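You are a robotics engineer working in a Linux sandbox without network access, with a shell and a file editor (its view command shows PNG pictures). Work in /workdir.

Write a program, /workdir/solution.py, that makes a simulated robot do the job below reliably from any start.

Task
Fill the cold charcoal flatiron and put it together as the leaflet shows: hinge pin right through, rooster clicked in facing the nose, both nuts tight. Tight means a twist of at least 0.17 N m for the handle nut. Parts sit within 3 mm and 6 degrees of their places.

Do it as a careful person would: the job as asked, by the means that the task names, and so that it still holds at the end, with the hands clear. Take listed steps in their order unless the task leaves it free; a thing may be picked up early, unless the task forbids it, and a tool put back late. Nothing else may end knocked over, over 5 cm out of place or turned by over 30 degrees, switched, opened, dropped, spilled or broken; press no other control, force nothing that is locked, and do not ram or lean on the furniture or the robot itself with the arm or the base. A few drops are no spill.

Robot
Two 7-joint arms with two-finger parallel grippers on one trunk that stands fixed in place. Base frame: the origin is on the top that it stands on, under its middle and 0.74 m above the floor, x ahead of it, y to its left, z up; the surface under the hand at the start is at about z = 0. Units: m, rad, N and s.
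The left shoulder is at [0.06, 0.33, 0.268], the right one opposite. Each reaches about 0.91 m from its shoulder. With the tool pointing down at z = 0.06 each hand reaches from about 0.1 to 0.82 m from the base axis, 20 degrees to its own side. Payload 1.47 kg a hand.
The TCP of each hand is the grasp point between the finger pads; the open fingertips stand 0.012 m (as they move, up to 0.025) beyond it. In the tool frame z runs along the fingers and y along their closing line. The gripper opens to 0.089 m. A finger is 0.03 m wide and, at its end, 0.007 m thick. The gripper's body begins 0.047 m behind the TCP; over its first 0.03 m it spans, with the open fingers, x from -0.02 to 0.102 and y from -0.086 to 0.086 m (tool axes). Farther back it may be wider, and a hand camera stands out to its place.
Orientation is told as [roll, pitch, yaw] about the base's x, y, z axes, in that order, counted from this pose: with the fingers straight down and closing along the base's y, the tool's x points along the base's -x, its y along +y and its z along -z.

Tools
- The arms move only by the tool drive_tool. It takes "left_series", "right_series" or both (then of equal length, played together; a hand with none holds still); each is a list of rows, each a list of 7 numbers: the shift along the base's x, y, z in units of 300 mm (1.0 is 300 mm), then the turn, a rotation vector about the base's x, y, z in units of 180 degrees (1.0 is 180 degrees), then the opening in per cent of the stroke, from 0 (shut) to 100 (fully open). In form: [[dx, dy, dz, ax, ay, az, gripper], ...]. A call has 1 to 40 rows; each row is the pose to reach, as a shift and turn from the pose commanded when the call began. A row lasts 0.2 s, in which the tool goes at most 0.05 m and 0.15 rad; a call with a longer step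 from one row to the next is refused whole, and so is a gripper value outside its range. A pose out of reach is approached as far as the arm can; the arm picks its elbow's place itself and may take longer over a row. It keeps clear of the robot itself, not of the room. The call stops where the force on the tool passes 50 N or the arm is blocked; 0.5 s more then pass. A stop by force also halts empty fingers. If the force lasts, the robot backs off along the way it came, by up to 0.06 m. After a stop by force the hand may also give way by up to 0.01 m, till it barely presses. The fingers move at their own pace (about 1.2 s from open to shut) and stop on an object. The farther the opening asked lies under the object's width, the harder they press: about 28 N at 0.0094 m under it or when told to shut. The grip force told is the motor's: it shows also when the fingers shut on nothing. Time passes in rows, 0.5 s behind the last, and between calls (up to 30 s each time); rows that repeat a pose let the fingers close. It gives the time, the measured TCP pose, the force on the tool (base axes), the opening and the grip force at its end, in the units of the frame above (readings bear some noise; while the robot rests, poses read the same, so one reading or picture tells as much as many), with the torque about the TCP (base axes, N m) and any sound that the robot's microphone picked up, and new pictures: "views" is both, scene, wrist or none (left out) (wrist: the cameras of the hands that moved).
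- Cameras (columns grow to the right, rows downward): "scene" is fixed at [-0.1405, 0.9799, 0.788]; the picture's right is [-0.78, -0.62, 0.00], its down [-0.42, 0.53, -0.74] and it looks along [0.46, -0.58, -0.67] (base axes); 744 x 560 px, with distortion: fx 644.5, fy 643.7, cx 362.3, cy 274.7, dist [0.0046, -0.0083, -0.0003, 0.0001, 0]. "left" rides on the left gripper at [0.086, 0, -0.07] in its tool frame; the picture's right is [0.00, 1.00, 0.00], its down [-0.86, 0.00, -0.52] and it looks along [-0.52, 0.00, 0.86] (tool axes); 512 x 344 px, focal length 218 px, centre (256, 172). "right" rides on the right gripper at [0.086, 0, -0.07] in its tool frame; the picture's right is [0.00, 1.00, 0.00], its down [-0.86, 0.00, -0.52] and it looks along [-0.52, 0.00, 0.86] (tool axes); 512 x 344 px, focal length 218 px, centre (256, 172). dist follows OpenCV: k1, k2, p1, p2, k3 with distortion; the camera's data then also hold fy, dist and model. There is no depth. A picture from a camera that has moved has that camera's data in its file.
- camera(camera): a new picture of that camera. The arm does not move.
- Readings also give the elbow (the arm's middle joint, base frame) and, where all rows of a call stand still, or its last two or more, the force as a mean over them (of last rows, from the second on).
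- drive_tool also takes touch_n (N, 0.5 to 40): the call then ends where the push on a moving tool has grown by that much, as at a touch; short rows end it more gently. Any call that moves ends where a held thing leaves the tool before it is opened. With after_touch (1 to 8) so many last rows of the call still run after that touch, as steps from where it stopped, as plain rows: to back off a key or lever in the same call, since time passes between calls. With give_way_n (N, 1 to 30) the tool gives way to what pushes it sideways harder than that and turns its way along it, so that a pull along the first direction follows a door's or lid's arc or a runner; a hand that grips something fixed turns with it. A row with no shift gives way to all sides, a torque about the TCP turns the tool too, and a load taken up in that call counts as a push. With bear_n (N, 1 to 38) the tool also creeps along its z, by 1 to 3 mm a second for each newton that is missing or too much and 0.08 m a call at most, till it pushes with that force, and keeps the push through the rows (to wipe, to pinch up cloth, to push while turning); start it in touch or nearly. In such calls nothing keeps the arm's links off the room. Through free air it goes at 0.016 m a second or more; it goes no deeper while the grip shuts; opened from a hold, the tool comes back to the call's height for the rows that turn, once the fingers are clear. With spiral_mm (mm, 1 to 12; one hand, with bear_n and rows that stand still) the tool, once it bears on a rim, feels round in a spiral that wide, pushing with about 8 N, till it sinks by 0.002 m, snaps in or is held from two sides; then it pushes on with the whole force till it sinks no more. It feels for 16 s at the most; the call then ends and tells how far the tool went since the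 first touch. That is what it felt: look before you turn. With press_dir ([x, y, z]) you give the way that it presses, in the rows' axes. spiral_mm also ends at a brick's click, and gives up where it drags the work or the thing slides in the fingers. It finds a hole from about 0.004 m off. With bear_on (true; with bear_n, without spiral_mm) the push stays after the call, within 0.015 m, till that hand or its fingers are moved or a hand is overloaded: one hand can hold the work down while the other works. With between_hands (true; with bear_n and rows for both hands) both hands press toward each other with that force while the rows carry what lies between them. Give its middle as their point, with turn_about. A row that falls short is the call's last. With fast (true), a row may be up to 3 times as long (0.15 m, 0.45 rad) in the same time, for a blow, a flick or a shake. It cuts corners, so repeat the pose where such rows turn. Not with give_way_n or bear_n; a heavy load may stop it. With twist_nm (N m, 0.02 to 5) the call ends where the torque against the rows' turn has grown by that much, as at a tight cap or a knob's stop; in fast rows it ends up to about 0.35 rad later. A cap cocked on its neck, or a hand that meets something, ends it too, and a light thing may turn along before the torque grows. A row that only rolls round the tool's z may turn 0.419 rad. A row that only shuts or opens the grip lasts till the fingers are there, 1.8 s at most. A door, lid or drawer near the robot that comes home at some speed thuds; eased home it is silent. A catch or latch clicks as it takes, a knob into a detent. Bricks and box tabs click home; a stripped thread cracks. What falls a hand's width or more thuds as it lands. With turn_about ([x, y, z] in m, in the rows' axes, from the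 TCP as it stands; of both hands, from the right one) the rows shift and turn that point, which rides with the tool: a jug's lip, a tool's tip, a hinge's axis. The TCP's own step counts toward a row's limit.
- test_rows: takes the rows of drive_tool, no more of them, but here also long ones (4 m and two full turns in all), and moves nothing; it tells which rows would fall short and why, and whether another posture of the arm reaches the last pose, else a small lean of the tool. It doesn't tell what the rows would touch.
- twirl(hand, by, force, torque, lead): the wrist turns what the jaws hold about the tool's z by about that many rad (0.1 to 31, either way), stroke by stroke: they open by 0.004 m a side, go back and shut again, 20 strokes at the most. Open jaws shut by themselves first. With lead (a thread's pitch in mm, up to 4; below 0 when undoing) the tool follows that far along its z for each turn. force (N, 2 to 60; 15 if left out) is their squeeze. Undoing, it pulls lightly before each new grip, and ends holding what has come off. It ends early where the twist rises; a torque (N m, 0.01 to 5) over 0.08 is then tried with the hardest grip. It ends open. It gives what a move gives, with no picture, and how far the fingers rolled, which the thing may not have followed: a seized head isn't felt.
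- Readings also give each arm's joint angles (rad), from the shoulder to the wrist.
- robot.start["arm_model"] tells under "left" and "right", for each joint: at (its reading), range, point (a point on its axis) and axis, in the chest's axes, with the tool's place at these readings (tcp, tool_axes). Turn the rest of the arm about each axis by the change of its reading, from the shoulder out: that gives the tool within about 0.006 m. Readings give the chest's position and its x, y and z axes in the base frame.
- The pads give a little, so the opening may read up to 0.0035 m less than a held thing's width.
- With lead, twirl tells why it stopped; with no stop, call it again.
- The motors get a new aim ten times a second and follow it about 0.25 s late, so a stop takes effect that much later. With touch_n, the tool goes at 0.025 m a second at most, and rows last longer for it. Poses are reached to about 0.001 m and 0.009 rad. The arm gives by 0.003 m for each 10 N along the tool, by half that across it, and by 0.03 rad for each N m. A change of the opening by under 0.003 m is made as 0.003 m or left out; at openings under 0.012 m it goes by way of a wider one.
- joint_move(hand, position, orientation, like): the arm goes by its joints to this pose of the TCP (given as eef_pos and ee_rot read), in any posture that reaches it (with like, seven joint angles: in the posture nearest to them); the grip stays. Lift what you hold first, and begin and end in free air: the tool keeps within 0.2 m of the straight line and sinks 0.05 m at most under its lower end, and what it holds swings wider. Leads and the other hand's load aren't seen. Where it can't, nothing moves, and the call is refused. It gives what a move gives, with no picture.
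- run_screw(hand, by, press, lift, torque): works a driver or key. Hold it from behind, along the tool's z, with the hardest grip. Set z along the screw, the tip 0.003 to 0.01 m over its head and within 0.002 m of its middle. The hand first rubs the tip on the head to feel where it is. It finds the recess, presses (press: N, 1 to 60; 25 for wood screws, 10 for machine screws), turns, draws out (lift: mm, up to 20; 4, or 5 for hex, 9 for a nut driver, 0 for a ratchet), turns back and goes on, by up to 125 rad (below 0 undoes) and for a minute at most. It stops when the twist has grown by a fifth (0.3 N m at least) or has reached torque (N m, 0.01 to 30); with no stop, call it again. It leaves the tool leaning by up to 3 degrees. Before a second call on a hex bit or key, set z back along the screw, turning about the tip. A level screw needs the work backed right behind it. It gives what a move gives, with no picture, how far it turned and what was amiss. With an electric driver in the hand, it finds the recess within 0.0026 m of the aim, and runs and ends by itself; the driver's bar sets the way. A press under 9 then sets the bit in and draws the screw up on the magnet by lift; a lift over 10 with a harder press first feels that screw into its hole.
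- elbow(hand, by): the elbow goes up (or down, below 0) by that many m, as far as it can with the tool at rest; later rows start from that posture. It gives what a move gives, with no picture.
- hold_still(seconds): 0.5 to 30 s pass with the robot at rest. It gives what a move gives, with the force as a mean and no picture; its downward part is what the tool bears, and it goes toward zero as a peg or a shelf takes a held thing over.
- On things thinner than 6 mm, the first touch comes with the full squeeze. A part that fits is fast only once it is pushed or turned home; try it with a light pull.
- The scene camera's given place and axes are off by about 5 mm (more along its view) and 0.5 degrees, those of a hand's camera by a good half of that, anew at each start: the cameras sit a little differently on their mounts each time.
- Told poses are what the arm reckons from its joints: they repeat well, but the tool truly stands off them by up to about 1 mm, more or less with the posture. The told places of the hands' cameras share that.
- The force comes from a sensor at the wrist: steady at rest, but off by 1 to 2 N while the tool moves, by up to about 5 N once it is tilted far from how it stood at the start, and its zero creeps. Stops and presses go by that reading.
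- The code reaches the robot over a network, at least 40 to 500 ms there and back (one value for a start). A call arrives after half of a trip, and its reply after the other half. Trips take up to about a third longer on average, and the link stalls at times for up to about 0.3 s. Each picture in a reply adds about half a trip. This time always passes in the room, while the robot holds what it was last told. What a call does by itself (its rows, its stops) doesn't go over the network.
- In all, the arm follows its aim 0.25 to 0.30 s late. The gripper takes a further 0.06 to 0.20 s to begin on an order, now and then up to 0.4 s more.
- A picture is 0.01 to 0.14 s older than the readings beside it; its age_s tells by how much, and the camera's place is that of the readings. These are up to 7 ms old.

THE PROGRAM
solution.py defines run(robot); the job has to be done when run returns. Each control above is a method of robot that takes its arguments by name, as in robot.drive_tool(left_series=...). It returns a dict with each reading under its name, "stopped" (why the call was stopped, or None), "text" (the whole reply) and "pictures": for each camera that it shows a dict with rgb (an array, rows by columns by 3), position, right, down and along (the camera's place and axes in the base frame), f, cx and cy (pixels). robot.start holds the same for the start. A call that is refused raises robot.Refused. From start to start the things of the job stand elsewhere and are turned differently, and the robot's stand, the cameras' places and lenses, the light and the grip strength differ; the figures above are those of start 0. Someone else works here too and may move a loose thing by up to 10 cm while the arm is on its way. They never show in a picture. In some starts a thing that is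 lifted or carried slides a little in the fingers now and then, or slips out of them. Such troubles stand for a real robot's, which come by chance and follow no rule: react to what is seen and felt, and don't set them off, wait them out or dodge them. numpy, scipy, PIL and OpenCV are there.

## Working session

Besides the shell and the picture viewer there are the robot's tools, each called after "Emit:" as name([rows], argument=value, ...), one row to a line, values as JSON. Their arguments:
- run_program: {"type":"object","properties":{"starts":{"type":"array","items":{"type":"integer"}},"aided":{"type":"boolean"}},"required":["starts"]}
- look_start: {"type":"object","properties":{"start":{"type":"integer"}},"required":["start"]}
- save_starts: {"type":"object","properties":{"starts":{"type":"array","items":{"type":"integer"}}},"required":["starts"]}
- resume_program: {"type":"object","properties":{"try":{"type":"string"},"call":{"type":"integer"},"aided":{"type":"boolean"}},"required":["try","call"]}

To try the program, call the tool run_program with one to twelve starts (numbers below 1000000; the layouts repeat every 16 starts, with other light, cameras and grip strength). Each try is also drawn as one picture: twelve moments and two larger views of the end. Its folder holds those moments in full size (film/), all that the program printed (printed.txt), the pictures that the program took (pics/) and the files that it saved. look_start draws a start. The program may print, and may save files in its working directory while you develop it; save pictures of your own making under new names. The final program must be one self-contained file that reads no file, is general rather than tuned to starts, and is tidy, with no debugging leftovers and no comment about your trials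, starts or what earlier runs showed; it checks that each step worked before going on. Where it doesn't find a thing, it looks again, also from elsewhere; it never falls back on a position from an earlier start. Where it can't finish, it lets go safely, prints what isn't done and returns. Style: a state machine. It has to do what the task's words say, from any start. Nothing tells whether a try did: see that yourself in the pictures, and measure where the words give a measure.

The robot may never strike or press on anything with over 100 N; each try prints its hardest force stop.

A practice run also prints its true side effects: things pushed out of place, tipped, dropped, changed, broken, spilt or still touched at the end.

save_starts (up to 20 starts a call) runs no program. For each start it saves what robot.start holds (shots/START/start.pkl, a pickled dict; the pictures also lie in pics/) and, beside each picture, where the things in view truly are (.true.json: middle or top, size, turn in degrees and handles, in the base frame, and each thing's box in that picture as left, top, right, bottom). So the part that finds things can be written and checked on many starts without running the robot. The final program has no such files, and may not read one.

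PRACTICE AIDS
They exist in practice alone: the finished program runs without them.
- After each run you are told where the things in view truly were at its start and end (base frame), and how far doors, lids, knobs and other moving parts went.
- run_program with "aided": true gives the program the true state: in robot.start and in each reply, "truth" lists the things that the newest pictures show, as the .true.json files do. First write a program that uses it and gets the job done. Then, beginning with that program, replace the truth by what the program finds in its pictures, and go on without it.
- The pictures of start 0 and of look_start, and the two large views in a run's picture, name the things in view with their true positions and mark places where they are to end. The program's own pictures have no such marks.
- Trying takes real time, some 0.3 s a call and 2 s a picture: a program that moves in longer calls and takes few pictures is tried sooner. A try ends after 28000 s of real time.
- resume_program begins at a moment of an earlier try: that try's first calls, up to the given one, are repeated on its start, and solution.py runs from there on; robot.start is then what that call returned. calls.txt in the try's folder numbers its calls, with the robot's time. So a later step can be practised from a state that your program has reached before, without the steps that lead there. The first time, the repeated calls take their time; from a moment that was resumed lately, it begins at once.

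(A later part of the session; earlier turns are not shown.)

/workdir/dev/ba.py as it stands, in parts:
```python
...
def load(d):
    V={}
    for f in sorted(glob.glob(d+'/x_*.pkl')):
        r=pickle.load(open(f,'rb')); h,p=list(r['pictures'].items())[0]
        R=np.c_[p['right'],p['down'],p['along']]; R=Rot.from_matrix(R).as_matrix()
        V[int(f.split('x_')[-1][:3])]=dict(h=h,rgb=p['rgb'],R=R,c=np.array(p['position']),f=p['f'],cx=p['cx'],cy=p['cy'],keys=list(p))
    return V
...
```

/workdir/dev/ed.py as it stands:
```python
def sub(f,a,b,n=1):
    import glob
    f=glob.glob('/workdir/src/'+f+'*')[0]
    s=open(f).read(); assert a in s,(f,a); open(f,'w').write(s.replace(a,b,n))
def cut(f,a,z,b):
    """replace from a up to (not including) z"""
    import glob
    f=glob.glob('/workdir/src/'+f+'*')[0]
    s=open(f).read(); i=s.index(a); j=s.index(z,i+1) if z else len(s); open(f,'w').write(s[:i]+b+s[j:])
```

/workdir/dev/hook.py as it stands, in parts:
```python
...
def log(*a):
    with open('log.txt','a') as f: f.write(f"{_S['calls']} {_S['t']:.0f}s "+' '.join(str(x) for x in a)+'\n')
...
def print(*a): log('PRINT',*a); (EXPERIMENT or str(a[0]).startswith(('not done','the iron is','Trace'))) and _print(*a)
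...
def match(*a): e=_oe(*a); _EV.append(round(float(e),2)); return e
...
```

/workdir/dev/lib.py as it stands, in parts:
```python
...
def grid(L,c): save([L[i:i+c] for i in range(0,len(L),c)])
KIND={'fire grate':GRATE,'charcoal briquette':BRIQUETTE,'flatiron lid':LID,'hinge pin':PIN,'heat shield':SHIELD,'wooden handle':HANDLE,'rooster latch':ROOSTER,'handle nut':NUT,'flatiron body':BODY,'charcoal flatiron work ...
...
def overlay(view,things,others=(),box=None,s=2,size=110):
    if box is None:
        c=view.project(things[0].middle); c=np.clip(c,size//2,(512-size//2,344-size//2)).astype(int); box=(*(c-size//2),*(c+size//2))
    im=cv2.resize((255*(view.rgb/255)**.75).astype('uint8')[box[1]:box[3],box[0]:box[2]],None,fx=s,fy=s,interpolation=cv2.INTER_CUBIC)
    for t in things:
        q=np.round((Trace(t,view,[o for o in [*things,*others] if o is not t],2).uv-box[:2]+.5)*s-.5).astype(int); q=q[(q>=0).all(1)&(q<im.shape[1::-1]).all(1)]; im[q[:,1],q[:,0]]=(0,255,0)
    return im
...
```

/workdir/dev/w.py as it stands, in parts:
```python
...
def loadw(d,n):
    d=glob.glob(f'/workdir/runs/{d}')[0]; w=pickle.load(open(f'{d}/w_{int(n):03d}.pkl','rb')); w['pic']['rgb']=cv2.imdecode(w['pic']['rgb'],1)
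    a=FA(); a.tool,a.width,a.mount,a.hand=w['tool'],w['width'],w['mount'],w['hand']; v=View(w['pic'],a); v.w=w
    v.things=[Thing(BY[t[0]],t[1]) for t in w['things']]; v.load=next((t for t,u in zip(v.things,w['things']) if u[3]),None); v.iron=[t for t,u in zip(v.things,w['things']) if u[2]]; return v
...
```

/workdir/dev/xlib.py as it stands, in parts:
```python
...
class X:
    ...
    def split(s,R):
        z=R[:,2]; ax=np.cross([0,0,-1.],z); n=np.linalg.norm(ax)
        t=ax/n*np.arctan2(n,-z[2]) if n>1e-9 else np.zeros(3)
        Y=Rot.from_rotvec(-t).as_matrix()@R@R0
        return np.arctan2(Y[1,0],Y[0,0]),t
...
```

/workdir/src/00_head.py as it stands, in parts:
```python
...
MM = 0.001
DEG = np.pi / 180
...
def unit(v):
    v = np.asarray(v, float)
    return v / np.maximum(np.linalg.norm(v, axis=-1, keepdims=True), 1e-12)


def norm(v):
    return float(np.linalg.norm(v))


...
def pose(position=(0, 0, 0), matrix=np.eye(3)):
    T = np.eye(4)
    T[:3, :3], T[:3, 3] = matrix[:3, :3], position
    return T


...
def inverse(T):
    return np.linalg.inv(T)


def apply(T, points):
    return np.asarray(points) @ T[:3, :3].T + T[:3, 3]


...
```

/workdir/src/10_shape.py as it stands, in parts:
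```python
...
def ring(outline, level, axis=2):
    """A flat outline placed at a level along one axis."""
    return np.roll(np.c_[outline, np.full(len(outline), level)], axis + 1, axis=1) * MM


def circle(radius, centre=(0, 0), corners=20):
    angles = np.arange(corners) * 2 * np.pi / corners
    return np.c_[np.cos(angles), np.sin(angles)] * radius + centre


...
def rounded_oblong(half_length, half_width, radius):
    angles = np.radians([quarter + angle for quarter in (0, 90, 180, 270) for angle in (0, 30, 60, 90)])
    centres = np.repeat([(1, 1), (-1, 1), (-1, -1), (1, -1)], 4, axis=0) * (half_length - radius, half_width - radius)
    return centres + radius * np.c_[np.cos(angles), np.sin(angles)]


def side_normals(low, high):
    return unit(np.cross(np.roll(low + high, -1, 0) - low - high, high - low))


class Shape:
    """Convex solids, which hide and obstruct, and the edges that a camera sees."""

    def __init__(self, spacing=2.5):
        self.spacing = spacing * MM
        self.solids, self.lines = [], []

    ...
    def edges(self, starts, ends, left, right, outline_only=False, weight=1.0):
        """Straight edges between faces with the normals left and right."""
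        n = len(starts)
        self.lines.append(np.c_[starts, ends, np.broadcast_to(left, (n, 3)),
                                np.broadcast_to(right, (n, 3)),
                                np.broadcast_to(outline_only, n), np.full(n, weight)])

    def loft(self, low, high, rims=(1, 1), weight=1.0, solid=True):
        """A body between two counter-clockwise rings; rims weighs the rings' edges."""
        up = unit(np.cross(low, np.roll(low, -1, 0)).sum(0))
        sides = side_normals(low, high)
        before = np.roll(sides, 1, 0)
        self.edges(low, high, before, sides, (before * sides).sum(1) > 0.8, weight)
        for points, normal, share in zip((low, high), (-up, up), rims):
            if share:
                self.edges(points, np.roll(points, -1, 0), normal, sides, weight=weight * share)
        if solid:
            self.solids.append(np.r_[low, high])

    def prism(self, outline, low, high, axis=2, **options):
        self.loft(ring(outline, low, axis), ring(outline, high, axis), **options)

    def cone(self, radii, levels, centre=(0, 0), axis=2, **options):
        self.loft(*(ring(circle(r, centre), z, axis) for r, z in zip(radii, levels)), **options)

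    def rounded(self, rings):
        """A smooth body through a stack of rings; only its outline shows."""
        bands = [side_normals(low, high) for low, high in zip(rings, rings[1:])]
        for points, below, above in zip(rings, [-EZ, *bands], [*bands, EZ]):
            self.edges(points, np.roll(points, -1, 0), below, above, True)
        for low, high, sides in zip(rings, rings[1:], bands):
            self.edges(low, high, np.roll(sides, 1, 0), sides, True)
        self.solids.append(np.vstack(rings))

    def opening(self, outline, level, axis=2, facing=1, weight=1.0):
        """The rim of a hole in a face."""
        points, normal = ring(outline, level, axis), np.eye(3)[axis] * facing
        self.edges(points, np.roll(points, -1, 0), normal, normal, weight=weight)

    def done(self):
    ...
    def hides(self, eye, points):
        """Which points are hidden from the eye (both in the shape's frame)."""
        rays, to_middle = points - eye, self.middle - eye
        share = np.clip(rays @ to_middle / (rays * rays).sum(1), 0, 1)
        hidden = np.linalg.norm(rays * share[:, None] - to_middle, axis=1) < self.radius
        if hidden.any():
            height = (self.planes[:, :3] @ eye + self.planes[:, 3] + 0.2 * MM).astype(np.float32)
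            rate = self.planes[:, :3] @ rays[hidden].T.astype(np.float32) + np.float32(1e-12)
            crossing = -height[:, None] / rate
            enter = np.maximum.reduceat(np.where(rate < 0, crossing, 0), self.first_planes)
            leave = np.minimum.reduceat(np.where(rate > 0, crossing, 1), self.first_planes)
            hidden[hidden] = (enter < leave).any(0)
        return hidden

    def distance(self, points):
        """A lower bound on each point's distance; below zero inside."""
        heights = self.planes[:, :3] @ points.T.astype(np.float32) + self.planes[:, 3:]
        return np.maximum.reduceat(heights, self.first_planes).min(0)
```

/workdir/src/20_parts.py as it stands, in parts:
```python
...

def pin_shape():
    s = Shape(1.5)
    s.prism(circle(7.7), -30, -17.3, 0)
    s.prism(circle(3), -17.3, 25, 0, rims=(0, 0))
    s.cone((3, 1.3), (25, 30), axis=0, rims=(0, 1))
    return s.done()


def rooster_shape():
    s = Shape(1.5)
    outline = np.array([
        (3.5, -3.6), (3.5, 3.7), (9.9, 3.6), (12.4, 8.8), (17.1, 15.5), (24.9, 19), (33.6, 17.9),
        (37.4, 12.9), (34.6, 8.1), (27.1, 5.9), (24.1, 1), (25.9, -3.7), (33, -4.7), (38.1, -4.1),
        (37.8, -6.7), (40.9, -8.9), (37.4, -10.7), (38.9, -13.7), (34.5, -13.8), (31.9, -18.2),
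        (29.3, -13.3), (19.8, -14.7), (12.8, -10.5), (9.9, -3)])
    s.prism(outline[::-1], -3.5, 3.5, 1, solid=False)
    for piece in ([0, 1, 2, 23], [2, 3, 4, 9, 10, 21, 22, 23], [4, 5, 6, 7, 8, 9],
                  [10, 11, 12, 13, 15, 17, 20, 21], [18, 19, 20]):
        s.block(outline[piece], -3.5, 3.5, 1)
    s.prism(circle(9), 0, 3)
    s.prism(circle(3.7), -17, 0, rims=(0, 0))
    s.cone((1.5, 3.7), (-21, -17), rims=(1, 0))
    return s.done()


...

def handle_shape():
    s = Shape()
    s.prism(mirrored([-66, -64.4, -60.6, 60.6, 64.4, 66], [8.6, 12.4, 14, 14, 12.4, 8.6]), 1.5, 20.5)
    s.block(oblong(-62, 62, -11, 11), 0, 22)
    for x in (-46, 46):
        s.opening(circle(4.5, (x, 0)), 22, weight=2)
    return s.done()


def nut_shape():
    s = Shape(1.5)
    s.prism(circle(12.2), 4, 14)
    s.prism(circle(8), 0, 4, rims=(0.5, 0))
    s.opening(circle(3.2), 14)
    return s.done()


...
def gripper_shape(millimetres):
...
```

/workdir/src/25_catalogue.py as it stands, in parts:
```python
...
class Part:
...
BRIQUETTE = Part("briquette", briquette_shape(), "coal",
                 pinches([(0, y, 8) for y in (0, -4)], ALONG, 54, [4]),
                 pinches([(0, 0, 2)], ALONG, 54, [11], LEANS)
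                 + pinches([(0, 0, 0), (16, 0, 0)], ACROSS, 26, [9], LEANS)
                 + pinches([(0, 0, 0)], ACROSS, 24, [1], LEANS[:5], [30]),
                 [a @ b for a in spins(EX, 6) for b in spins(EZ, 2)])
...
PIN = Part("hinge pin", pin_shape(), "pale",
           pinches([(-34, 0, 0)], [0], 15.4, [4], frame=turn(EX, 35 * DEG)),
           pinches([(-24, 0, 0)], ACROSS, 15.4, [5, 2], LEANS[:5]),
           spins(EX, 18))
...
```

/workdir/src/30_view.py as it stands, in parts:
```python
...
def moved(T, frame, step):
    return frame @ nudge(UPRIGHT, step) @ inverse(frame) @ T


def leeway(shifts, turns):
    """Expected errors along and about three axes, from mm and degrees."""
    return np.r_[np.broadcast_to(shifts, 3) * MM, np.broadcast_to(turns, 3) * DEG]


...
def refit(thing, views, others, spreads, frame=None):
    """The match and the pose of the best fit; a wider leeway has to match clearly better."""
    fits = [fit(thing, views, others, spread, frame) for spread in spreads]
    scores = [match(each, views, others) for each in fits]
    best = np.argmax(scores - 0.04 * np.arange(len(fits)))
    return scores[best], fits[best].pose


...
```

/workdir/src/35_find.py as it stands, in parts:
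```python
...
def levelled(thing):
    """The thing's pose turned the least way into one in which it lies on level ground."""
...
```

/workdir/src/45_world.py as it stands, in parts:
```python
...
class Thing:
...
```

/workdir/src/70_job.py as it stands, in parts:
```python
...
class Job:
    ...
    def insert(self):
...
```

```bash
cd /workdir && dev/L 032_start16 125 182; echo; dev/L 032_start20 100 440 | grep -v "in_place\|inspect\|shut to\|FIND\|PICK\|INSERT\|guide"
```

```text
136 v33 guide [0.79, 0.79] [0 0.1 0 ][0 0 0.] TRUE d=[ 0.2 0.3 -0.4] yaw -90/-90 tilt 0/0
136 v33 FITTED grate [0.73, 0.73, 0.73] [0.1 0.5 0.2][ 0.1 0 -0.3] TRUE d=[0.7 0.3 0.3] yaw -90/-90 tilt 0/0
136 FIND front briquette 
146 v35 in_place True [0.6, 0.6] [ 0 0.1 -0.1][-0.1 0 0 ] TRUE d=[ 0.1 0.6 -0.4] yaw 167/77 tilt 0/0
146 v35 inspect briquette True 0.6 [452.1 631.6 20.6] TRUE d=[ 0.1 0.6 -0.4] yaw 167/77 tilt 0/0
146 plan left front briquette 0.3+4.2 open 76,57 lean 0 
146 PICK front briquette 
152 v36 in_place True [0.62, 0.62] [ 0.3 -0.8 0 ][ 0 0 -0.] TRUE d=[ 0.4 -0.2 -0.5] yaw -13/77 tilt 0/0
154 shut to 0.0541
157 v37 load [0.61, 0.73] [-2.6 -0.1 3.2][ 0.1 1.8 -0.1] w 0.0541 TRUE d=[-0.1 -2.6 -3.8] yaw -13/77 tilt 1/0
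157 INSERT front briquette 
161 v38 load [0.6, 0.7] [ 2.1 0 -2.4][-0.1 0.3 0 ] w 0.0541 TRUE d=[-0.3 -1 -1 ] yaw 0/90 tilt 0/1
161 v38 guide [0.73, 0.73] [-0.1 0 0 ][0 0 -0.] TRUE d=[ 0.2 0.5 -0.4] yaw -90/-90 tilt 0/0
164 v39 load [0.73, 0.73] [-0.1 0 0 ][0 -0.2 0 ] w 0.0541 TRUE d=[-0.1 -1.6 -0.9] yaw 0/90 tilt 0/2
164 v39 guide [0.68, 0.68] [0.1 0.1 0 ][0 0 -0.] TRUE d=[ 0.2 0.4 -0.4] yaw -90/-90 tilt 0/0
166 IN front briquette (0, 0, 46) calls 2 [ 0.7 0.1 16.9][ 0.1 0.1 0 ] F [ 0.6 -0.1 -0.1]
179 v41 guide [0.74, 0.74] [ 0 0 0.][0 0 0.] TRUE d=[ 0.2 0.4 -0.4] yaw -90/-90 tilt 0/0
179 v41 FITTED front briquette [0.44, 0.44, 0.58] [3.9 2 7.1][ 7.8 13.8 6.3] TRUE d=[ 1.2 -1 5.1] yaw 5/92 tilt 16/31
179 TROUBLE check the front briquette sits 8 mm and 17 degrees off its place [0.44, 0.58]
179 PRINT check: the front briquette sits 8 mm and 17 degrees off its place
180 FIND front briquette 

109 v28 load [0.71, 0.71] [ 0.2 0.3 0 ][ 0 0.4 -0.3] w 0.004 TRUE d=[ 0.4 -0.4 0 ] yaw 23/23 tilt 4/4
113 v29 load [0.77, 0.77] [ 0.1 0.2 0 ][0 0 0.] w 0.004 TRUE d=[-0.1 0.3 -0.4] yaw -90/-90 tilt 0/0
116 v30 load [0.79, 0.8] [ 0.1 0 0 ][0 0 0.] w 0.004 TRUE d=[-0.2 -0.1 -0.3] yaw -90/-90 tilt 0/0
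119 touch F [-0.3, -0.3, -2.2] z 0.0636 w 0.004
120 IN grate (0, 0, 57) calls 4 [0.2 0.1 0.5][0 0.2 0 ] F [-0.3 -0.5 -2.4]
133 v32 FITTED grate [0.68, 0.68, 0.68] [-0.1 0.4 0.1][ 0 0 -0.] TRUE d=[ 0.2 0 0.2] yaw -90/-90 tilt 0/0
143 plan left front briquette 0.0+5.2 open 76,57 lean 1 
154 v36 load [0.56, 0.68] [ 2.2 0 -1.6][ 0.1 -8 0 ] w 0.054 TRUE d=[1.1 1.2 1.4] yaw 148/58 tilt 7/0
158 v37 load [0.56, 0.68] [-1.9 0 1.8][-0.1 8.4 0 ] w 0.054 TRUE d=[-0.8 0.2 -0.3] yaw 0/-90 tilt 8/8
161 v38 load [0.63, 0.66] [0 0 0.][0 0 0.] w 0.054 TRUE d=[ 0.5 0.2 -0.6] yaw -0/-90 tilt 0/1
163 IN front briquette (0, 0, 46) calls 2 [-0.2 -0.2 17 ][ 0.1 0.1 -0.1] F [-0.3 -0.3 -0.2]
176 v40 FITTED front briquette [0.59, 0.59, 0.64] [-0.9 -0.8 0 ][0 0 -5.8] TRUE d=[-0.1 0.5 0 ] yaw -6/-96 tilt 0/0
176 DRAG front briquette 
184 touch F [0.3, -0.7, 0.8] z 0.0794 w 0.0356
199 v43 FITTED front briquette [0.65, 0.64, 0.66] [ 0.4 -0.4 -0.1][ 0 0 -0.6] TRUE d=[-0.7 -0.5 0 ] yaw -1/-90 tilt 0/0
209 plan left middle briquette 0.0+2.3 open 76,60 lean 0 
220 v47 load [0.56, 0.67] [-0.2 0.1 0.1][-0.2 -5.4 0.1] w 0.054 TRUE d=[-0.5 0.2 -0.7] yaw -79/11 tilt 5/0
224 v48 load [0.54, 0.61] [ 3.9 0 -3.7][-0.1 7.4 0 ] w 0.054 TRUE d=[-0.3 3.4 4.2] yaw -0/90 tilt 7/4
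227 v49 load [0.58, 0.7] [-4.8 -0.1 4.3][0 -2.1 0 ] w 0.054 TRUE d=[-0.3 -0.8 -0.9] yaw 0/90 tilt 2/2
230 v50 load [0.62, 0.63] [ 0 0.1 0 ][0 0.1 0.1] w 0.054 TRUE d=[-0.2 -1.4 -0.6] yaw 0/90 tilt 0/1
232 IN middle briquette (0, 0, 46) calls 2 [0 0 15.7][-0.2 0.1 0.1] F [ 0.4 -0.2 -0.4]
245 v52 FITTED middle briquette [0.6, 0.61, 0.8] [-0.9 -0.1 0.4][0.4 8.6 0.2] TRUE d=[-0.3 -0.1 -0.5] yaw 0/90 tilt 9/11
245 DRAG middle briquette 
253 touch F [0.3, -0.7, 0.2] z 0.0794 w 0.0356
268 v55 FITTED middle briquette [0.68, 0.68, 0.71] [-1.6 -0.1 -0.1][0 0 0.1] TRUE d=[-0.3 0.5 0 ] yaw 0/90 tilt 0/0
278 plan left rear briquette 0.3+3.1 open 76,60 lean 0 
289 v59 load [0.54, 0.67] [ 0.7 0 -1 ][ 0 -6.4 0 ] w 0.054 TRUE d=[ 0.6 -0.3 0.8] yaw -115/-25 tilt 7/180
294 v60 load [0.59, 0.65] [-3.9 0 5.6][-0.2 0.7 0.1] w 0.054 TRUE d=[-0.5 -2.9 -3.2] yaw 0/90 tilt 1/174
297 v61 load [0.52, 0.62] [ 1.8 0 -0.9][ 0.1 6.4 -0.1] w 0.054 TRUE d=[-0.1 -1.1 -1.8] yaw 0/90 tilt 7/174
300 v62 load [0.6, 0.65] [-2.1 0 1.2][-0.1 -4.6 0 ] w 0.054 TRUE d=[-0.1 -3.1 -3.3] yaw 0/90 tilt 4/179
303 v63 load [0.5, 0.6] [ 1.7 0 -0.9][ 0.1 4.5 -0.1] w 0.054 TRUE d=[-0.4 -1.8 -1.8] yaw 0/90 tilt 4/176
306 IN rear briquette (0, 0, 46) calls 2 [ 0.3 0.2 16.3][ 0.2 0.2 -0.1] F [ 0.2 -0.3 -0.4]
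319 v65 FITTED rear briquette [0.67, 0.67, 0.68] [-1.9 0 -0.1][ 0 0 0.] TRUE d=[-0.1 -0.6 0 ] yaw 0/90 tilt 0/180
319 DRAG rear briquette 
328 touch F [-0.6, 0.1, 0.6] z 0.0794 w 0.036
343 v68 FITTED rear briquette [0.68, 0.68, 0.7] [ 1 0 -0.][0 0 0.3] TRUE d=[-0.1 -0.2 0 ] yaw 0/90 tilt 0/180
353 plan left lid 0.0+0.3 open 33,33 lean 0 
364 v72 load [0.73, 0.73] [0 0.5 0.6][-0.6 0.2 0.3] w 0.0108 TRUE d=[ 0.3 -0.9 0.4] yaw 95/95 tilt 1/1
369 v73 load [0.69, 0.69] [0.2 0.2 0.1][-0.1 0.2 0.2] w 0.0108 TRUE d=[-0.5 1.1 0.1] yaw -90/-90 tilt 0/0
372 v74 load [0.68, 0.68] [0 0 0.][0 0 -0.] w 0.0108 TRUE d=[-0.8 1.2 0.3] yaw -90/-90 tilt 0/0
374 IN lid (-3, 0, 26) calls 2 [-2.3 0.4 8.1][0 0.1 -0.2] F [ 0.2 -0.5 -6.6]
376 v75 load [0.68, 0.68] [-0.1 0 0 ][ 0 0 0.1] w 0.0108 TRUE d=[ 0 0.9 -0.2] yaw -90/-90 tilt 0/0
379 v76 load [0.7, 0.7] [0 0 0.][ 0 0 0.] w 0.0108 TRUE d=[-0.2 0.4 0.3] yaw -90/-90 tilt 0/0
381 touch F [0.1, -0.3, -6.6] z 0.1281 w 0.0108
382 IN lid (0, 0, 10) calls 3 [-0.4 0.4 0.1][ 0.3 -0.1 0.2] F [ 0.2 -0.3 -6.8]
395 v78 FITTED lid [0.65, 0.66, 0.66] [-0.2 0.3 -0.3][0 0 0.3] TRUE d=[ 0.2 1.1 -0.8] yaw -90/-90 tilt 0/0
405 plan left hinge pin 0.2+1.8 open 37,37 lean 5 
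416 v82 load [0.51, 0.53] [ 0.5 0.2 -0.1][0 -0.1 0 ] w 0.0156 TRUE d=[0.6 0.8 0.2] yaw -0/-90 tilt 30/89
420 v83 load [0.49, 0.49] [ 0.2 0 0 ][ 0 0 0.] w 0.0156 TRUE d=[0 -1.1 2.3] yaw 0/-90 tilt 0/86
423 v84 load [0.56, 0.56] [ 0 -0.1 0 ][0 0 0.] w 0.0156 TRUE d=[-0.1 -0.7 1.7] yaw 0/-90 tilt 0/86
425 touch F [-0.3, -0.3, -0.5] z 0.0974 w 0.0156
429 touch F [-0.3, -0.2, -0.5] z 0.096 w 0.0156
433 touch F [0.2, -0.1, -0.4] z 0.0964 w 0.0156
437 touch F [-0.2, -0.3, -0.6] z 0.0976 w 0.0156
```

```bash
cd /workdir && cat > /tmp/v.py <<'E'
__name__='x'; exec(open('/workdir/dev/w.py').read())
L=[]
for d,n,P in (('16',37,BRIQUETTE),('17',36,BRIQUETTE),('20',36,BRIQUETTE),('20',82,PIN),('20',83,PIN),('22',86,PIN)):
    v=loadw('032_start'+d,n); th=Thing(P,v.tool@inverse(P.holds[0].tool))
    L.append(np.vstack([overlay(v,[th],[],(186,150,326,280),2),overlay(v,[],[],(186,150,326,280),2)]))
    t=min((t for t in v.w['truth'] if KIND.get(t['name']) is P),key=lambda t:norm(t['centre']-th.middle)); print((th.middle-t['centre'])@v.tool[:3,:3]*1000)
grid(L,6)
E
python /tmp/v.py
```

```text
[-3.66  0.55  0.3 ]
[4.05 0.08 0.18]
[3.96 0.34 0.71]
[-1.41  0.62 -0.27]
[-1.03  0.23 -2.58]
[-2.67 -0.06  1.16]
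```

View /tmp/a.png

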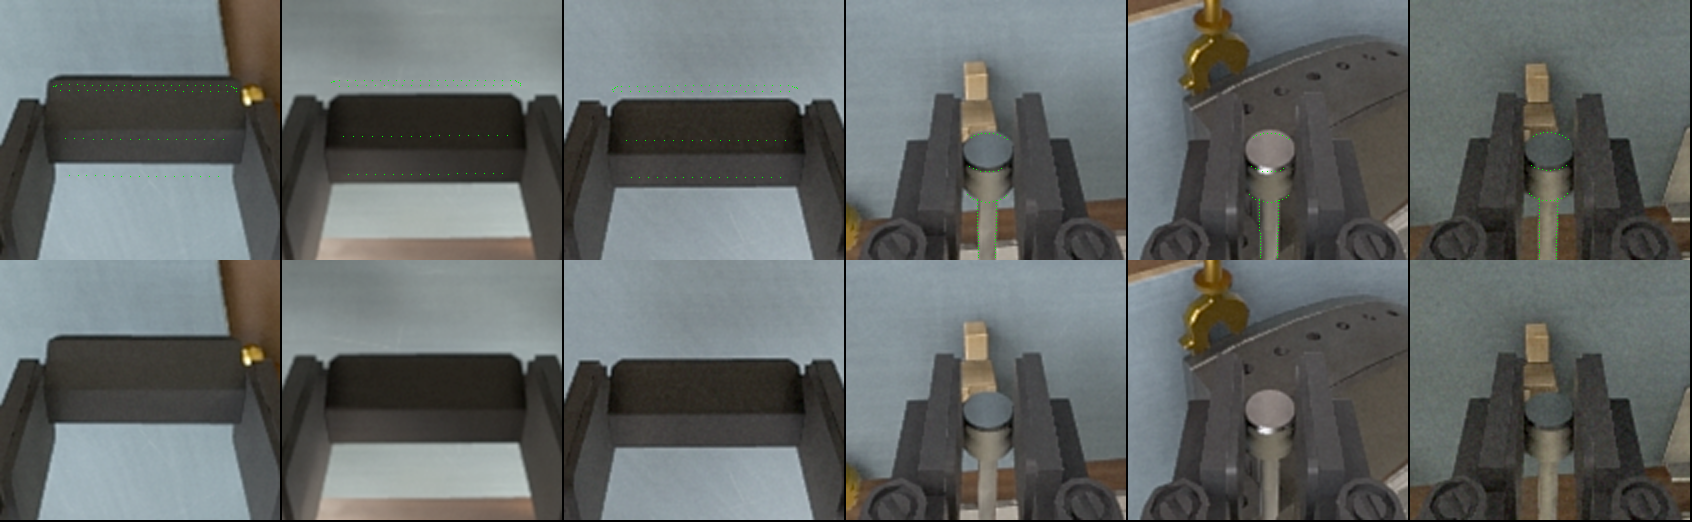

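```bash
cd /workdir && cat > /tmp/v.py <<'E'
__name__='x'; exec(open('/workdir/dev/w.py').read())
L=[]
for d,n in (('032_start20',82),('032_start20',84),('032_start20',90),('032_start22',88),('030_start21',83),('030_start31',92)):
    v=loadw(d,n); 
    L.append(overlay(v,[],[],(226,205,286,305),5))
grid(L,6)
E
python /tmp/v.py; dev/L 032_start22 430 460 | grep -v guide
```

```text
431 shut to 0.0156
434 v86 load [0.45, 0.51] [ 1.6 -0.1 -3.9][0 -6 0.1] w 0.0156 TRUE d=[ 1 -0.4 2.6] yaw -1/-90 tilt 30/91
434 INSERT hinge pin 
438 v87 load [0.44, 0.49] [-1.2 0.4 2.9][0 4.2 -0.2] w 0.0156 TRUE d=[ 2 1 -0.3] yaw 3/-90 tilt 4/85
441 v88 load [0.49, 0.49] [-0.1 -0.1 0 ][ 0 0 -0.] w 0.0156 TRUE d=[ 1.6 0.2 -0.6] yaw -0/-90 tilt 0/89
443 touch F [-0.4, 2.9, 0.9] z 0.0966 w 0.0156
444 IN hinge pin (0, -52, 0) calls 3 [-0.5 0.3 -0.6][ 0.1 -0.1 0.1] F [0.4 2.2 0.6]
457 v90 FITTED hinge pin [0.48, 0.48, 0.53] [-0.7 -0.6 0 ][ 0 0 0.1] TRUE d=[1.3 0.5 1 ] yaw -0/-90 tilt 0/90
457 FIND rooster Traceback (most recent call last):
  File "/tmp/v.py", line 4, in <module>
    v=loadw(d,n);
  File "<string>", line 5, in loadw
FileNotFoundError: [Errno 2] No such file or directory: '/workdir/runs/030_start31/w_092.pkl'
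```

View /tmp/a.png

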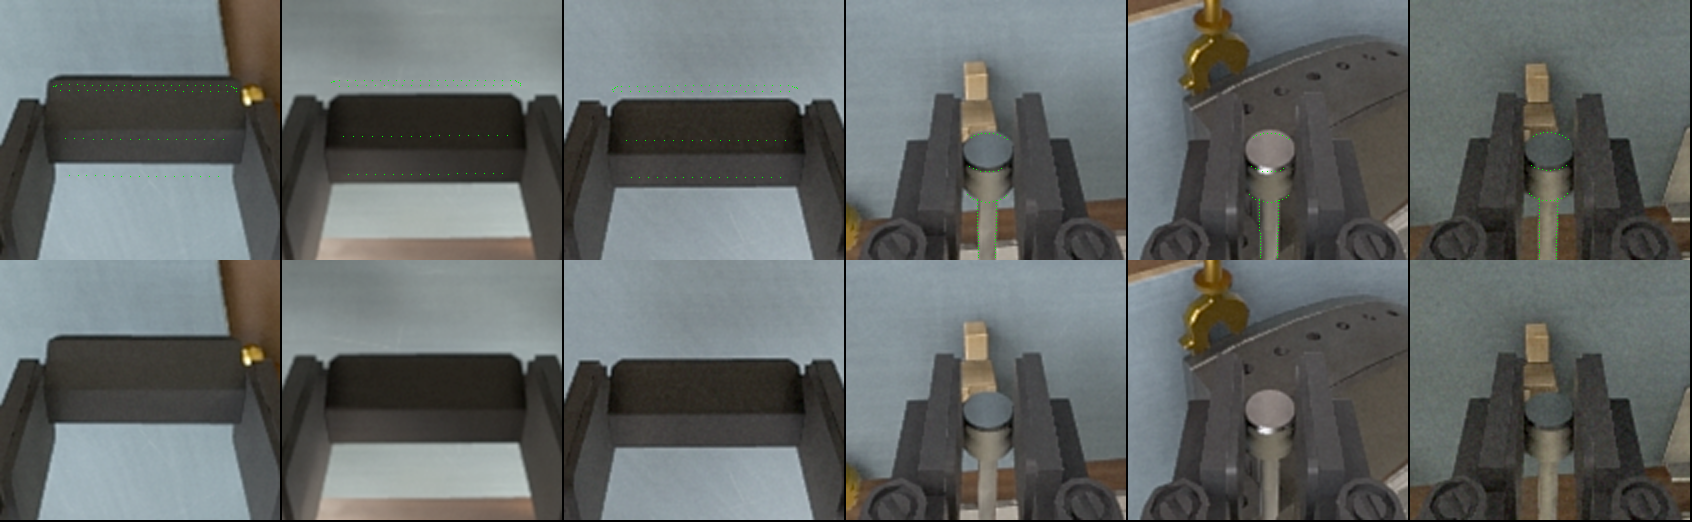

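```bash
cd /workdir && cat > /tmp/v.py <<'E'
__name__='x'; exec(open('/workdir/dev/w.py').read())
L=[]
for d,n in (('032_start20',82),('032_start20',84),('032_start20',90),('032_start22',88)):
    v=loadw(d,n); 
    L.append(overlay(v,[],[],(231,205,281,315),4)); L.append(overlay(v,[v.load],[],(231,205,281,315),4))
grid(L,8)
E
python /tmp/v.py
```

```text
(no output)
```

View /tmp/a.png

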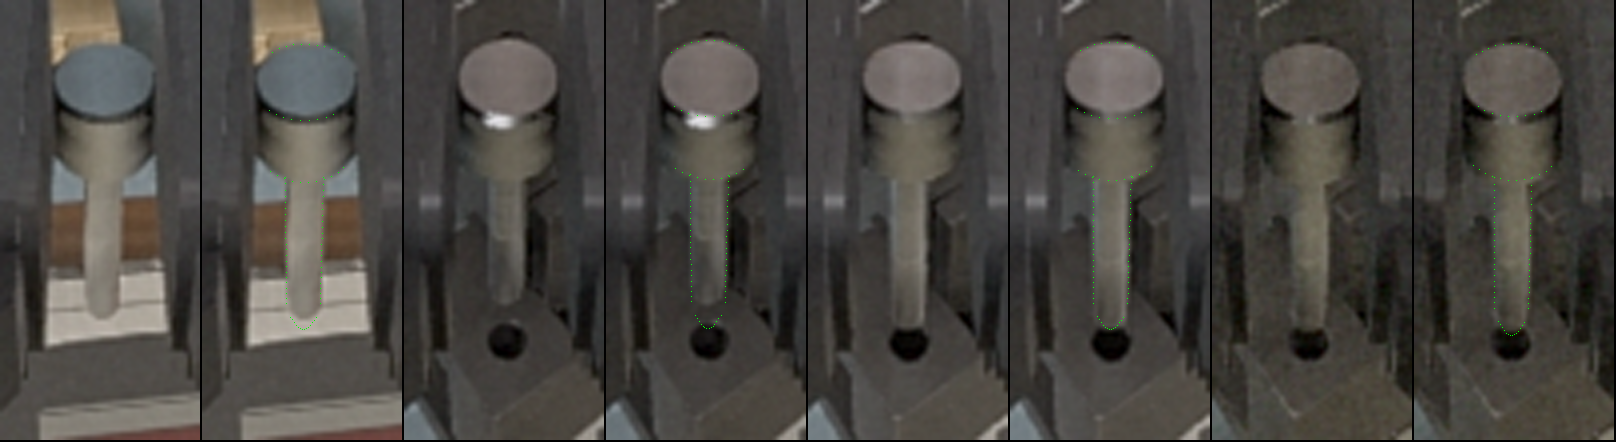

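```bash
cd /workdir && cat > dev/held.py <<'E'
__name__='x'; exec(open('/workdir/dev/w.py').read())
import re
def held(name,pat='03[0-9]_*',per=6):
    """views with the part in the fingers, with its truth"""
    D=[]
    for f in sorted(glob.glob(f'/workdir/runs/{pat}/log.txt')):
        d=f.split('/')[-2]; st=''; c=0
        for l in open(f):
            m=re.match(r'\d+ \d+s (PICK) (.*) cpu',l)
            if m: st=m.group(2); first=True
            m=re.match(r'\d+ \d+s +v(\d+) load',l)
            if m and name in st and c<per:
                v=loadw(d,m.group(1)); T=[t for t in v.w['truth'] if v.load and KIND.get(t['name']) is v.load.part]
                if first: hold=inverse(v.tool)@v.load.pose; first=False
                if T: v.t=min(T,key=lambda t:norm(t['centre']-v.load.middle)); v.tag=d[:3]+d[9:]+'.'+m.group(1); v.hold=hold; D.append(v); c+=1
    return D
E
cat > /tmp/p.py <<'E'
exec(open('/workdir/dev/held.py').read())
D=held('hinge pin'); print(len(D),D[0].t)
def ps(R=7.6,c=1,x1=-17.3,r=3,x2=25,rt=1.3,x3=30,wt=1,x0=-30):
    s=Shape(1.0)
    s.cone((R-c,R),(x0,x0+c),axis=0,rims=(1,0))
    s.prism(circle(R),x0+c,x1,0,rims=(0,1))
    s.prism(circle(r),x1,x2,0,rims=(0,0),weight=.5)
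    s.cone((r,rt),(x2,x3),axis=0,rims=(0,1),weight=wt)
    return Part('p',s.done(),'pale')
def true(v):
    T=v.tool@v.hold; dip=np.arcsin(T[2,0]); want=(v.t['tilt']-90)*DEG
    F=pose(apply(T,(-.025,0,0)),v.tool)
    return min((moved(T,F,np.r_[0,0,0,0,s*(want-dip),0]) for s in (1,-1)),key=lambda U:abs(np.arcsin(U[2,0])-want)),F
def sc(**k):
    P=ps(**k); return np.mean([refit(Thing(P,true(v)[0]),[v],[],[leeway((1.2,.5,.1),(.3,.4,.3))],true(v)[1])[0] for v in D])
if __name__=='x':
  k=dict(R=7.6,c=1,x1=-17.3,r=3,x2=25,rt=1.3,x3=30,wt=3)
  for it in range(2):
    for n,st in dict(R=.2,c=.4,x1=.6,r=.15,x2=1.5,rt=.5,x3=1).items():
        o={round(k[n]+i*st,2):round(sc(**{**k,n:k[n]+i*st}),3) for i in (-2,-1,0,1,2) if k[n]+i*st>0 or n=='x1'}; k[n]=max(o,key=o.get)
        if it: print(n,{a:float(b) for a,b in o.items()})
E
python /tmp/p.py
```

```text
46 {'name': 'hinge pin', 'centre': [0.422, 0.145, 0.056], 'size': [0.015, 0.015, 0.06], 'yaw': -89.0, 'tilt': 90, 'foot_top_z': [0.048, 0.064]}Traceback (most recent call last):
  File "/tmp/p.py", line 20, in <module>
    o={round(k[n]+i*st,2):round(sc(**{**k,n:k[n]+i*st}),3) for i in (-2,-1,0,1,2) if k[n]+i*st>0 or n=='x1'}; k[n]=max(o,key=o.get)
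                                ~~^^^^^^^^^^^^^^^^^^^^^
  File "/tmp/p.py", line 15, in sc
    P=ps(**k); return np.mean([refit(Thing(P,true(v)[0]),[v],[],[leeway((1.2,.5,.1),(.3,.4,.3))],true(v)[1])[0] for v in D])
  File "/tmp/p.py", line 9, in ps
    return Part('p',s.done(),'pale')
                    ~~~~~~^^
  File "/workdir/src/10_shape.py", line 98, in done
    hulls = [ConvexHull(solid) for solid in self.solids]
             ~~~~~~~~~~^^^^^^^
  File "scipy/spatial/_qhull.pyx", line 2492, in scipy.spatial._qhull.ConvexHull.__init__
  File "scipy/spatial/_qhull.pyx", line 356, in scipy.spatial._qhull._Qhull.__init__
scipy.spatial._qhull.QhullError: QH6013 qhull input error: input is less than 3-dimensional since all points have the same x coordinate 0.028

While executing:  | qhull i Qt
Options selected for Qhull 2020.2.r 2020/08/31:
  run-id 1041876990  incidence  Qtriangulate  _pre-merge  _zero-centrum
  _max-width 0.0063  Error-roundoff 2.9e-17  _one-merge 2.1e-16
  _near-inside 1e-15  Visible-distance 5.9e-17  U-max-coplanar 5.9e-17
  Width-outside 1.2e-16  _wide-facet 3.5e-16  _maxoutside 2.3e-16
```

```bash
cd /workdir && python - <<'E'
import sys; sys.path.insert(0,'dev')
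from ed import *
cut('10','    def rounded(self','    def opening','''    def rounded(self, rings, weight=1.0):
        """A smooth body through a stack of rings; only its outline shows."""
        up, bands = face_normal(rings[0]), [side_normals(low, high) for low, high in zip(rings, rings[1:])]
        for points, below, above in zip(rings, [-up, *bands], [*bands, up]):
            self.edges(points, np.roll(points, -1, 0), below, above, True, weight)
        for low, high, sides in zip(rings, rings[1:], bands):
            self.edges(low, high, np.roll(sides, 1, 0), sides, True, weight)
        self.solids.append(np.vstack(rings))

''')
sub('10','''        up = unit(np.cross(low, np.roll(low, -1, 0)).sum(0))
        sides = side_normals(low, high)
''','''        up, sides = face_normal(low), side_normals(low, high)
''')
sub('10','def side_normals','''def face_normal(points):
    return unit(np.cross(points, np.roll(points, -1, 0)).sum(0))


def side_normals''')
s=open('/tmp/p.py').read()
s=s.replace("s.prism(circle(r),x1,x2,0,rims=(0,0),weight=.5)","s.prism(circle(r),x1,x3-rt,0,rims=(0,0),weight=.5)").replace("s.cone((r,rt),(x2,x3),axis=0,rims=(0,1),weight=wt)","s.rounded([ring(circle(r*np.cos(a),corners=12),x3-rt+rt*np.sin(a),0) for a in np.radians([0,25,50,75])],wt)").replace("x2=25,rt=1.3,x3=30,wt=3","rt=3,x3=30,wt=3").replace("x2=1.5,rt=.5,x3=1","x3=.7")
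open('/tmp/p.py','w').write(s)
E
python /tmp/p.py
```

```text
46 {'name': 'hinge pin', 'centre': [0.422, 0.145, 0.056], 'size': [0.015, 0.015, 0.06], 'yaw': -89.0, 'tilt': 90, 'foot_top_z': [0.048, 0.064]}
R {7.6: 0.512, 7.8: 0.539, 8.0: 0.557, 8.2: 0.558, 8.4: 0.546}
c {0.2: 0.507, 0.6: 0.532, 1.0: 0.558, 1.4: 0.542, 1.8: 0.496}
x1 {-17.9: 0.543, -17.3: 0.554, -16.7: 0.558, -16.1: 0.551, -15.5: 0.54}
r {2.85: 0.539, 3.0: 0.551, 3.15: 0.558, 3.3: 0.55, 3.45: 0.536}
x3 {28.6: 0.517, 29.3: 0.545, 30.0: 0.558, 30.7: 0.556, 31.4: 0.536}
```

```bash
cd /workdir && python - <<'E'
import sys; sys.path.insert(0,'dev')
from ed import *
cut('20','def pin_shape','def rooster_shape','''def pin_shape():
    s = Shape(1)
    s.cone((7, 8), (-30, -29), axis=0, rims=(1, 0))
    s.prism(circle(8), -29, -17, 0, rims=(0, 1))
    s.prism(circle(3.1), -17, 27.2, 0, rims=(0, 0), weight=0.4)
    s.rounded([ring(circle(3.1 * np.cos(a), corners=12), 27.2 + 3 * np.sin(a), 0)
               for a in np.radians([0, 25, 50, 75])], weight=5)
    return s.done()


''')
cut('20','def handle_shape','def nut_shape','''def handle_shape():
    s = Shape(sheer=2)
    profile = [(4 - 4 * np.sin(a), 4 - 4 * np.cos(a)) for a in np.radians([0, 30, 60, 90])]
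    s.rounded([ring(rounded_oblong(66 - inset, 14 - inset, 9 - inset), z)
               for inset, z in profile + [(inset, 22 - z) for inset, z in profile[::-1]]])
    for x in (-46, 46):
        s.opening(circle(3.7, (x, 0)), 20.5, weight=2)
    return s.done()


''')
sub('10','''    def __init__(self, spacing=2.5):
        self.spacing = spacing * MM
''','''    def __init__(self, spacing=2.5, sheer=0.2):
        self.spacing = spacing * MM     # between the points along an edge
        self.sheer = sheer * MM         # edges show from this deep in a solid
''')
sub('10','self.planes[:, 3] + 0.2 * MM','self.planes[:, 3] + self.sheer')
E
cat > /tmp/p2.py <<'E'
exec(open('/workdir/dev/held.py').read())
def pivot(v):
    skin=apply(v.hold,v.load.part.shape.skin); d=gripper_shape(round(v.arm.width/MM)).distance(skin)
    return v.tool@pose(skin[d<d.min()+MM].mean(0)*(1,0,1))
def ev(D,sp,show=0):
    o=[]
    for v in D:
        P=v.load.part; e,T=refit(Thing(P,v.tool@v.hold),[v],[t for t in v.things if t is not v.load],sp,pivot(v))
        tl=np.degrees(np.arcsin(T[2,0]))-(v.t['tilt']-90) if P is PIN else np.degrees(np.arccos(min(1,levelled(Thing(P,T))[2,:3]@T[2,:3])))-abs((v.t['tilt']+30)%60-30) if P is BRIQUETTE else np.degrees(np.arccos(min(1,T[2,2])))-v.t['tilt']
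        o.append([e,*((Thing(P,T).middle-v.t['centre'])@v.tool[:3,:3])*1000,tl])
        if show and (abs(np.array(o[-1][1:]))>show).any(): print('   ',v.tag,np.array(o[-1]),v.t['tilt'],'prior',((Thing(P,v.tool@v.hold).middle-v.t['centre'])@v.tool[:3,:3])*1000)
    o=np.array(o); print(len(o),'min',o[:,0].min().round(2),o.mean(0),o.std(0))
if len(sys.argv)<2:
  D=held('hinge pin')
  ev(D,[leeway((1.2,.5,.1),(.4,.8,.4))])
  ev(D,[leeway((1.2,.5,.1),(.4,2.5,.4))],1.7)
  ev(D,[leeway((1.2,.5,.1),(.4,1,.4)),leeway((1.2,.5,.3),(.4,6,.4)),leeway((1,.5,4),(.4,6,.4))],1.7)
  D=held('briquette',per=4)
  ev(D,[leeway((1.2,.5,.1),(.4,.5,.4))],2)
  ev(D,[leeway((1.2,.5,.1),(.4,.5,.4)),leeway((.3,.5,5),(.4,.5,.4))],2)
E
python /tmp/p2.py
```

```text
46 min 0.26 [ 0.55 -0.76  0.13  0.34  0.05] [0.11 0.84 0.37 0.75 0.84]
    03031.87 [ 0.63 -2.67  0.    1.53  0.43] 90 prior [-1.98 -0.07  1.77]
    03031.89 [ 0.54 -1.93 -0.35  0.47  0.5 ] 90 prior [-1.32 -0.42  1.05]
    03031.90 [ 0.54 -1.83 -0.29  0.75  0.49] 90 prior [-1.22 -0.37  1.33]
    03220.84 [ 0.37  0.19  0.43 -1.35  3.2 ] 86 prior [-0.75  0.35 -1.72]
    03222.86 [ 0.62 -2.22 -0.09  0.51 -0.11] 91 prior [-2.64 -0.06  1.18]
    03222.87 [ 0.54 -2.23  0.62  1.37  0.35] 85 prior [-2.6   0.25  1.53]
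    03231.81 [ 0.54 -1.84 -0.87  0.78  0.34] 90 prior [-2.15 -0.87  1.42]
46 min 0.37 [ 0.56 -0.7   0.14  0.3   0.13] [0.09 0.83 0.37 0.64 0.54]
    03031.87 [ 0.62 -2.69 -0.01  1.56  0.37] 90 prior [-1.98 -0.07  1.77]
    03031.89 [ 0.55 -2.04 -0.35  0.55  0.34] 90 prior [-1.32 -0.42  1.05]
    03031.90 [ 0.54 -1.92 -0.3   0.84  0.31] 90 prior [-1.22 -0.37  1.33]
    03222.86 [ 0.6  -2.34 -0.09  0.61 -0.36] 91 prior [-2.64 -0.06  1.18]
    03222.87 [ 0.55 -2.27  0.62  1.41  0.28] 85 prior [-2.6   0.25  1.53]
    03222.88 [ 0.46 -1.78 -0.31  1.36 -0.02] 89 prior [-2.09 -0.43  1.56]
    03231.81 [ 0.54 -1.91 -0.87  0.91  0.09] 90 prior [-2.15 -0.87  1.42]
46 min 0.39 [ 0.57 -0.74  0.14  0.39 -0.05] [0.09 0.85 0.37 0.58 0.32]
    03016.40 [ 0.4   2.55 -0.46 -3.31  0.42] 0 prior [-0.72 -0.46 -3.35]
    03016.41 [ 0.56  2.55 -0.09 -4.    0.09] 4 prior [-0.8  -0.06 -4.02]
    03016.42 [ 0.52  2.79  0.24 -3.9   0.26] 1 prior [-0.05  0.09 -3.94]
56 min 0.4 [ 0.59 -0.31 -0.02  0.22  0.17] [0.07 0.89 0.4  1.04 0.46]
    03016.51 [ 0.58 -1.19  0.42  2.1   0.33] 0 prior [-0.9   0.23  0.37]
56 min 0.45 [ 0.6  -0.51 -0.02  0.47  0.17] [0.06 0.54 0.39 0.53 0.46]
```

```bash
cd /workdir && dev/L 032_start22 338 392 | grep -v "guide\|in_place"; cat > /tmp/p3.py <<'E'
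import sys; sys.argv.append(1)
exec(open('/tmp/p2.py').read())
for n,x,sw,spin in (('grate',.5,4,.4),('lid',.5,3,3),('heat',.5,3,.4),('handle',.5,2,.4),('nut',.5,.5,.4),('rooster',3,5,.4)):
    D=held(n,per=3 if n!='rooster' else 6); print(n)
    ev(D,[leeway((1.2,.5,.1),(.4,.25*sw,spin)),leeway((1.2,.5,.3),(.4,sw,spin)),leeway((x,.5,4),(.4,sw,spin))],2)
E
python /tmp/p3.py
```

```text
340 shut to 0.0108
343 v69 load [0.13, 0.26] [ 0.7 -0.1 11.7][0 -1.5 2 ] w 0.0113 TRUE d=[-1.5 1.8 11.8] yaw -104/-103 tilt 2/3
343 INSERT lid 
347 TROUBLE see_load the lid does not sit in the fingers as it should [0.2, 0.23]
347 PRINT insert: the lid does not sit in the fingers as it should
348 LAY_DOWN lid 
351 touch F [0.3, 1.2, -4.8] z 0.0934 w 0.0108
354 FIND lid 
365 v72 inspect lid True 0.59 [218 -25.1 60.3] TRUE d=[0 0.9 -0.7] yaw -98/-98 tilt 0/0
365 plan left lid 0.1+0.3 open 33,33 lean 0 
365 PICK lid 
374 shut to 0.0108
377 v74 load [0.67, 0.67] [0 0.4 0.6][-0.6 0.3 0.1] w 0.0108 TRUE d=[-0.6 0.7 -0.8] yaw -98/-98 tilt 1/1
377 INSERT lid 
381 v75 load [0.37, 0.61] [0.4 0.4 8.9][-0.3 -0.1 0.2] w 0.0108 TRUE d=[ 0.3 1.4 -0.1] yaw -91/-91 tilt 0/1
384 v76 load [0.61, 0.61] [0 0 0.][0 0 0.] w 0.0108 TRUE d=[-0.1 0.9 0.5] yaw -90/-90 tilt 0/0
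386 IN lid (-3, 0, 26) calls 2 [-2.9 0.4 8.9][0 0.2 -0.1] F [ 0.3 1 -5.7]
388 v77 load [0.61, 0.61] [-0.1 0.1 0 ][0 -0.1 0 ] w 0.0113 TRUE d=[0.1 1.1 0.7] yaw -90/-91 tilt 0/1
391 v78 load [0.62, 0.61] [ 0.1 -0.1 0 ][0 0 0.] w 0.0108 TRUE d=[-0.1 1 0.5] yaw -90/-90 tilt 0/1
grate
    03022.24 [0.6  2.83 0.74 0.03 2.08] 0 prior [0.83 0.23 0.02]
    03222.28 [ 0.6   2.46 -0.26 -0.03  1.94] 0 prior [ 0.74 -0.7  -0.08]
45 min 0.52 [ 0.7   0.41 -0.02 -0.01  0.14] [0.08 0.73 0.42 0.32 0.79]
lid
    03222.69 [  0.22  -0.65   1.35 -12.37   2.79] 3 prior [ -0.19   1.4  -23.56]
36 min 0.22 [ 0.64 -0.2  -0.32 -0.08  0.2 ] [0.08 0.42 0.88 2.12 0.48]
heat
18 min 0.6 [ 0.69  0.25 -0.12 -0.05  0.24] [0.04 0.4  0.39 0.33 0.23]
handle
    03217.112 [ 0.46 -0.64  0.4   2.07 -0.79] 1 prior [-0.89  0.4   2.11]
9 min 0.46 [ 0.59 -0.46  0.01  1.09 -0.22] [0.07 0.24 0.29 0.62 0.75]
nut
3 min 0.44 [ 0.49  0.05  0.24  0.27 -0.15] [0.04 0.32 0.19 0.25 0.45]
rooster
    03020.86 [ 0.3  -0.84 -3.52  1.06 -8.21] 9 prior [-1.18 -3.04  0.83]
    03020.87 [ 0.3  -1.04 -3.33  0.52 -7.61] 8 prior [-1.46 -2.91  0.28]
42 min 0.3 [ 0.51 -0.06 -0.05 -0.06 -0.43] [0.07 0.78 0.86 0.55 1.78]
```

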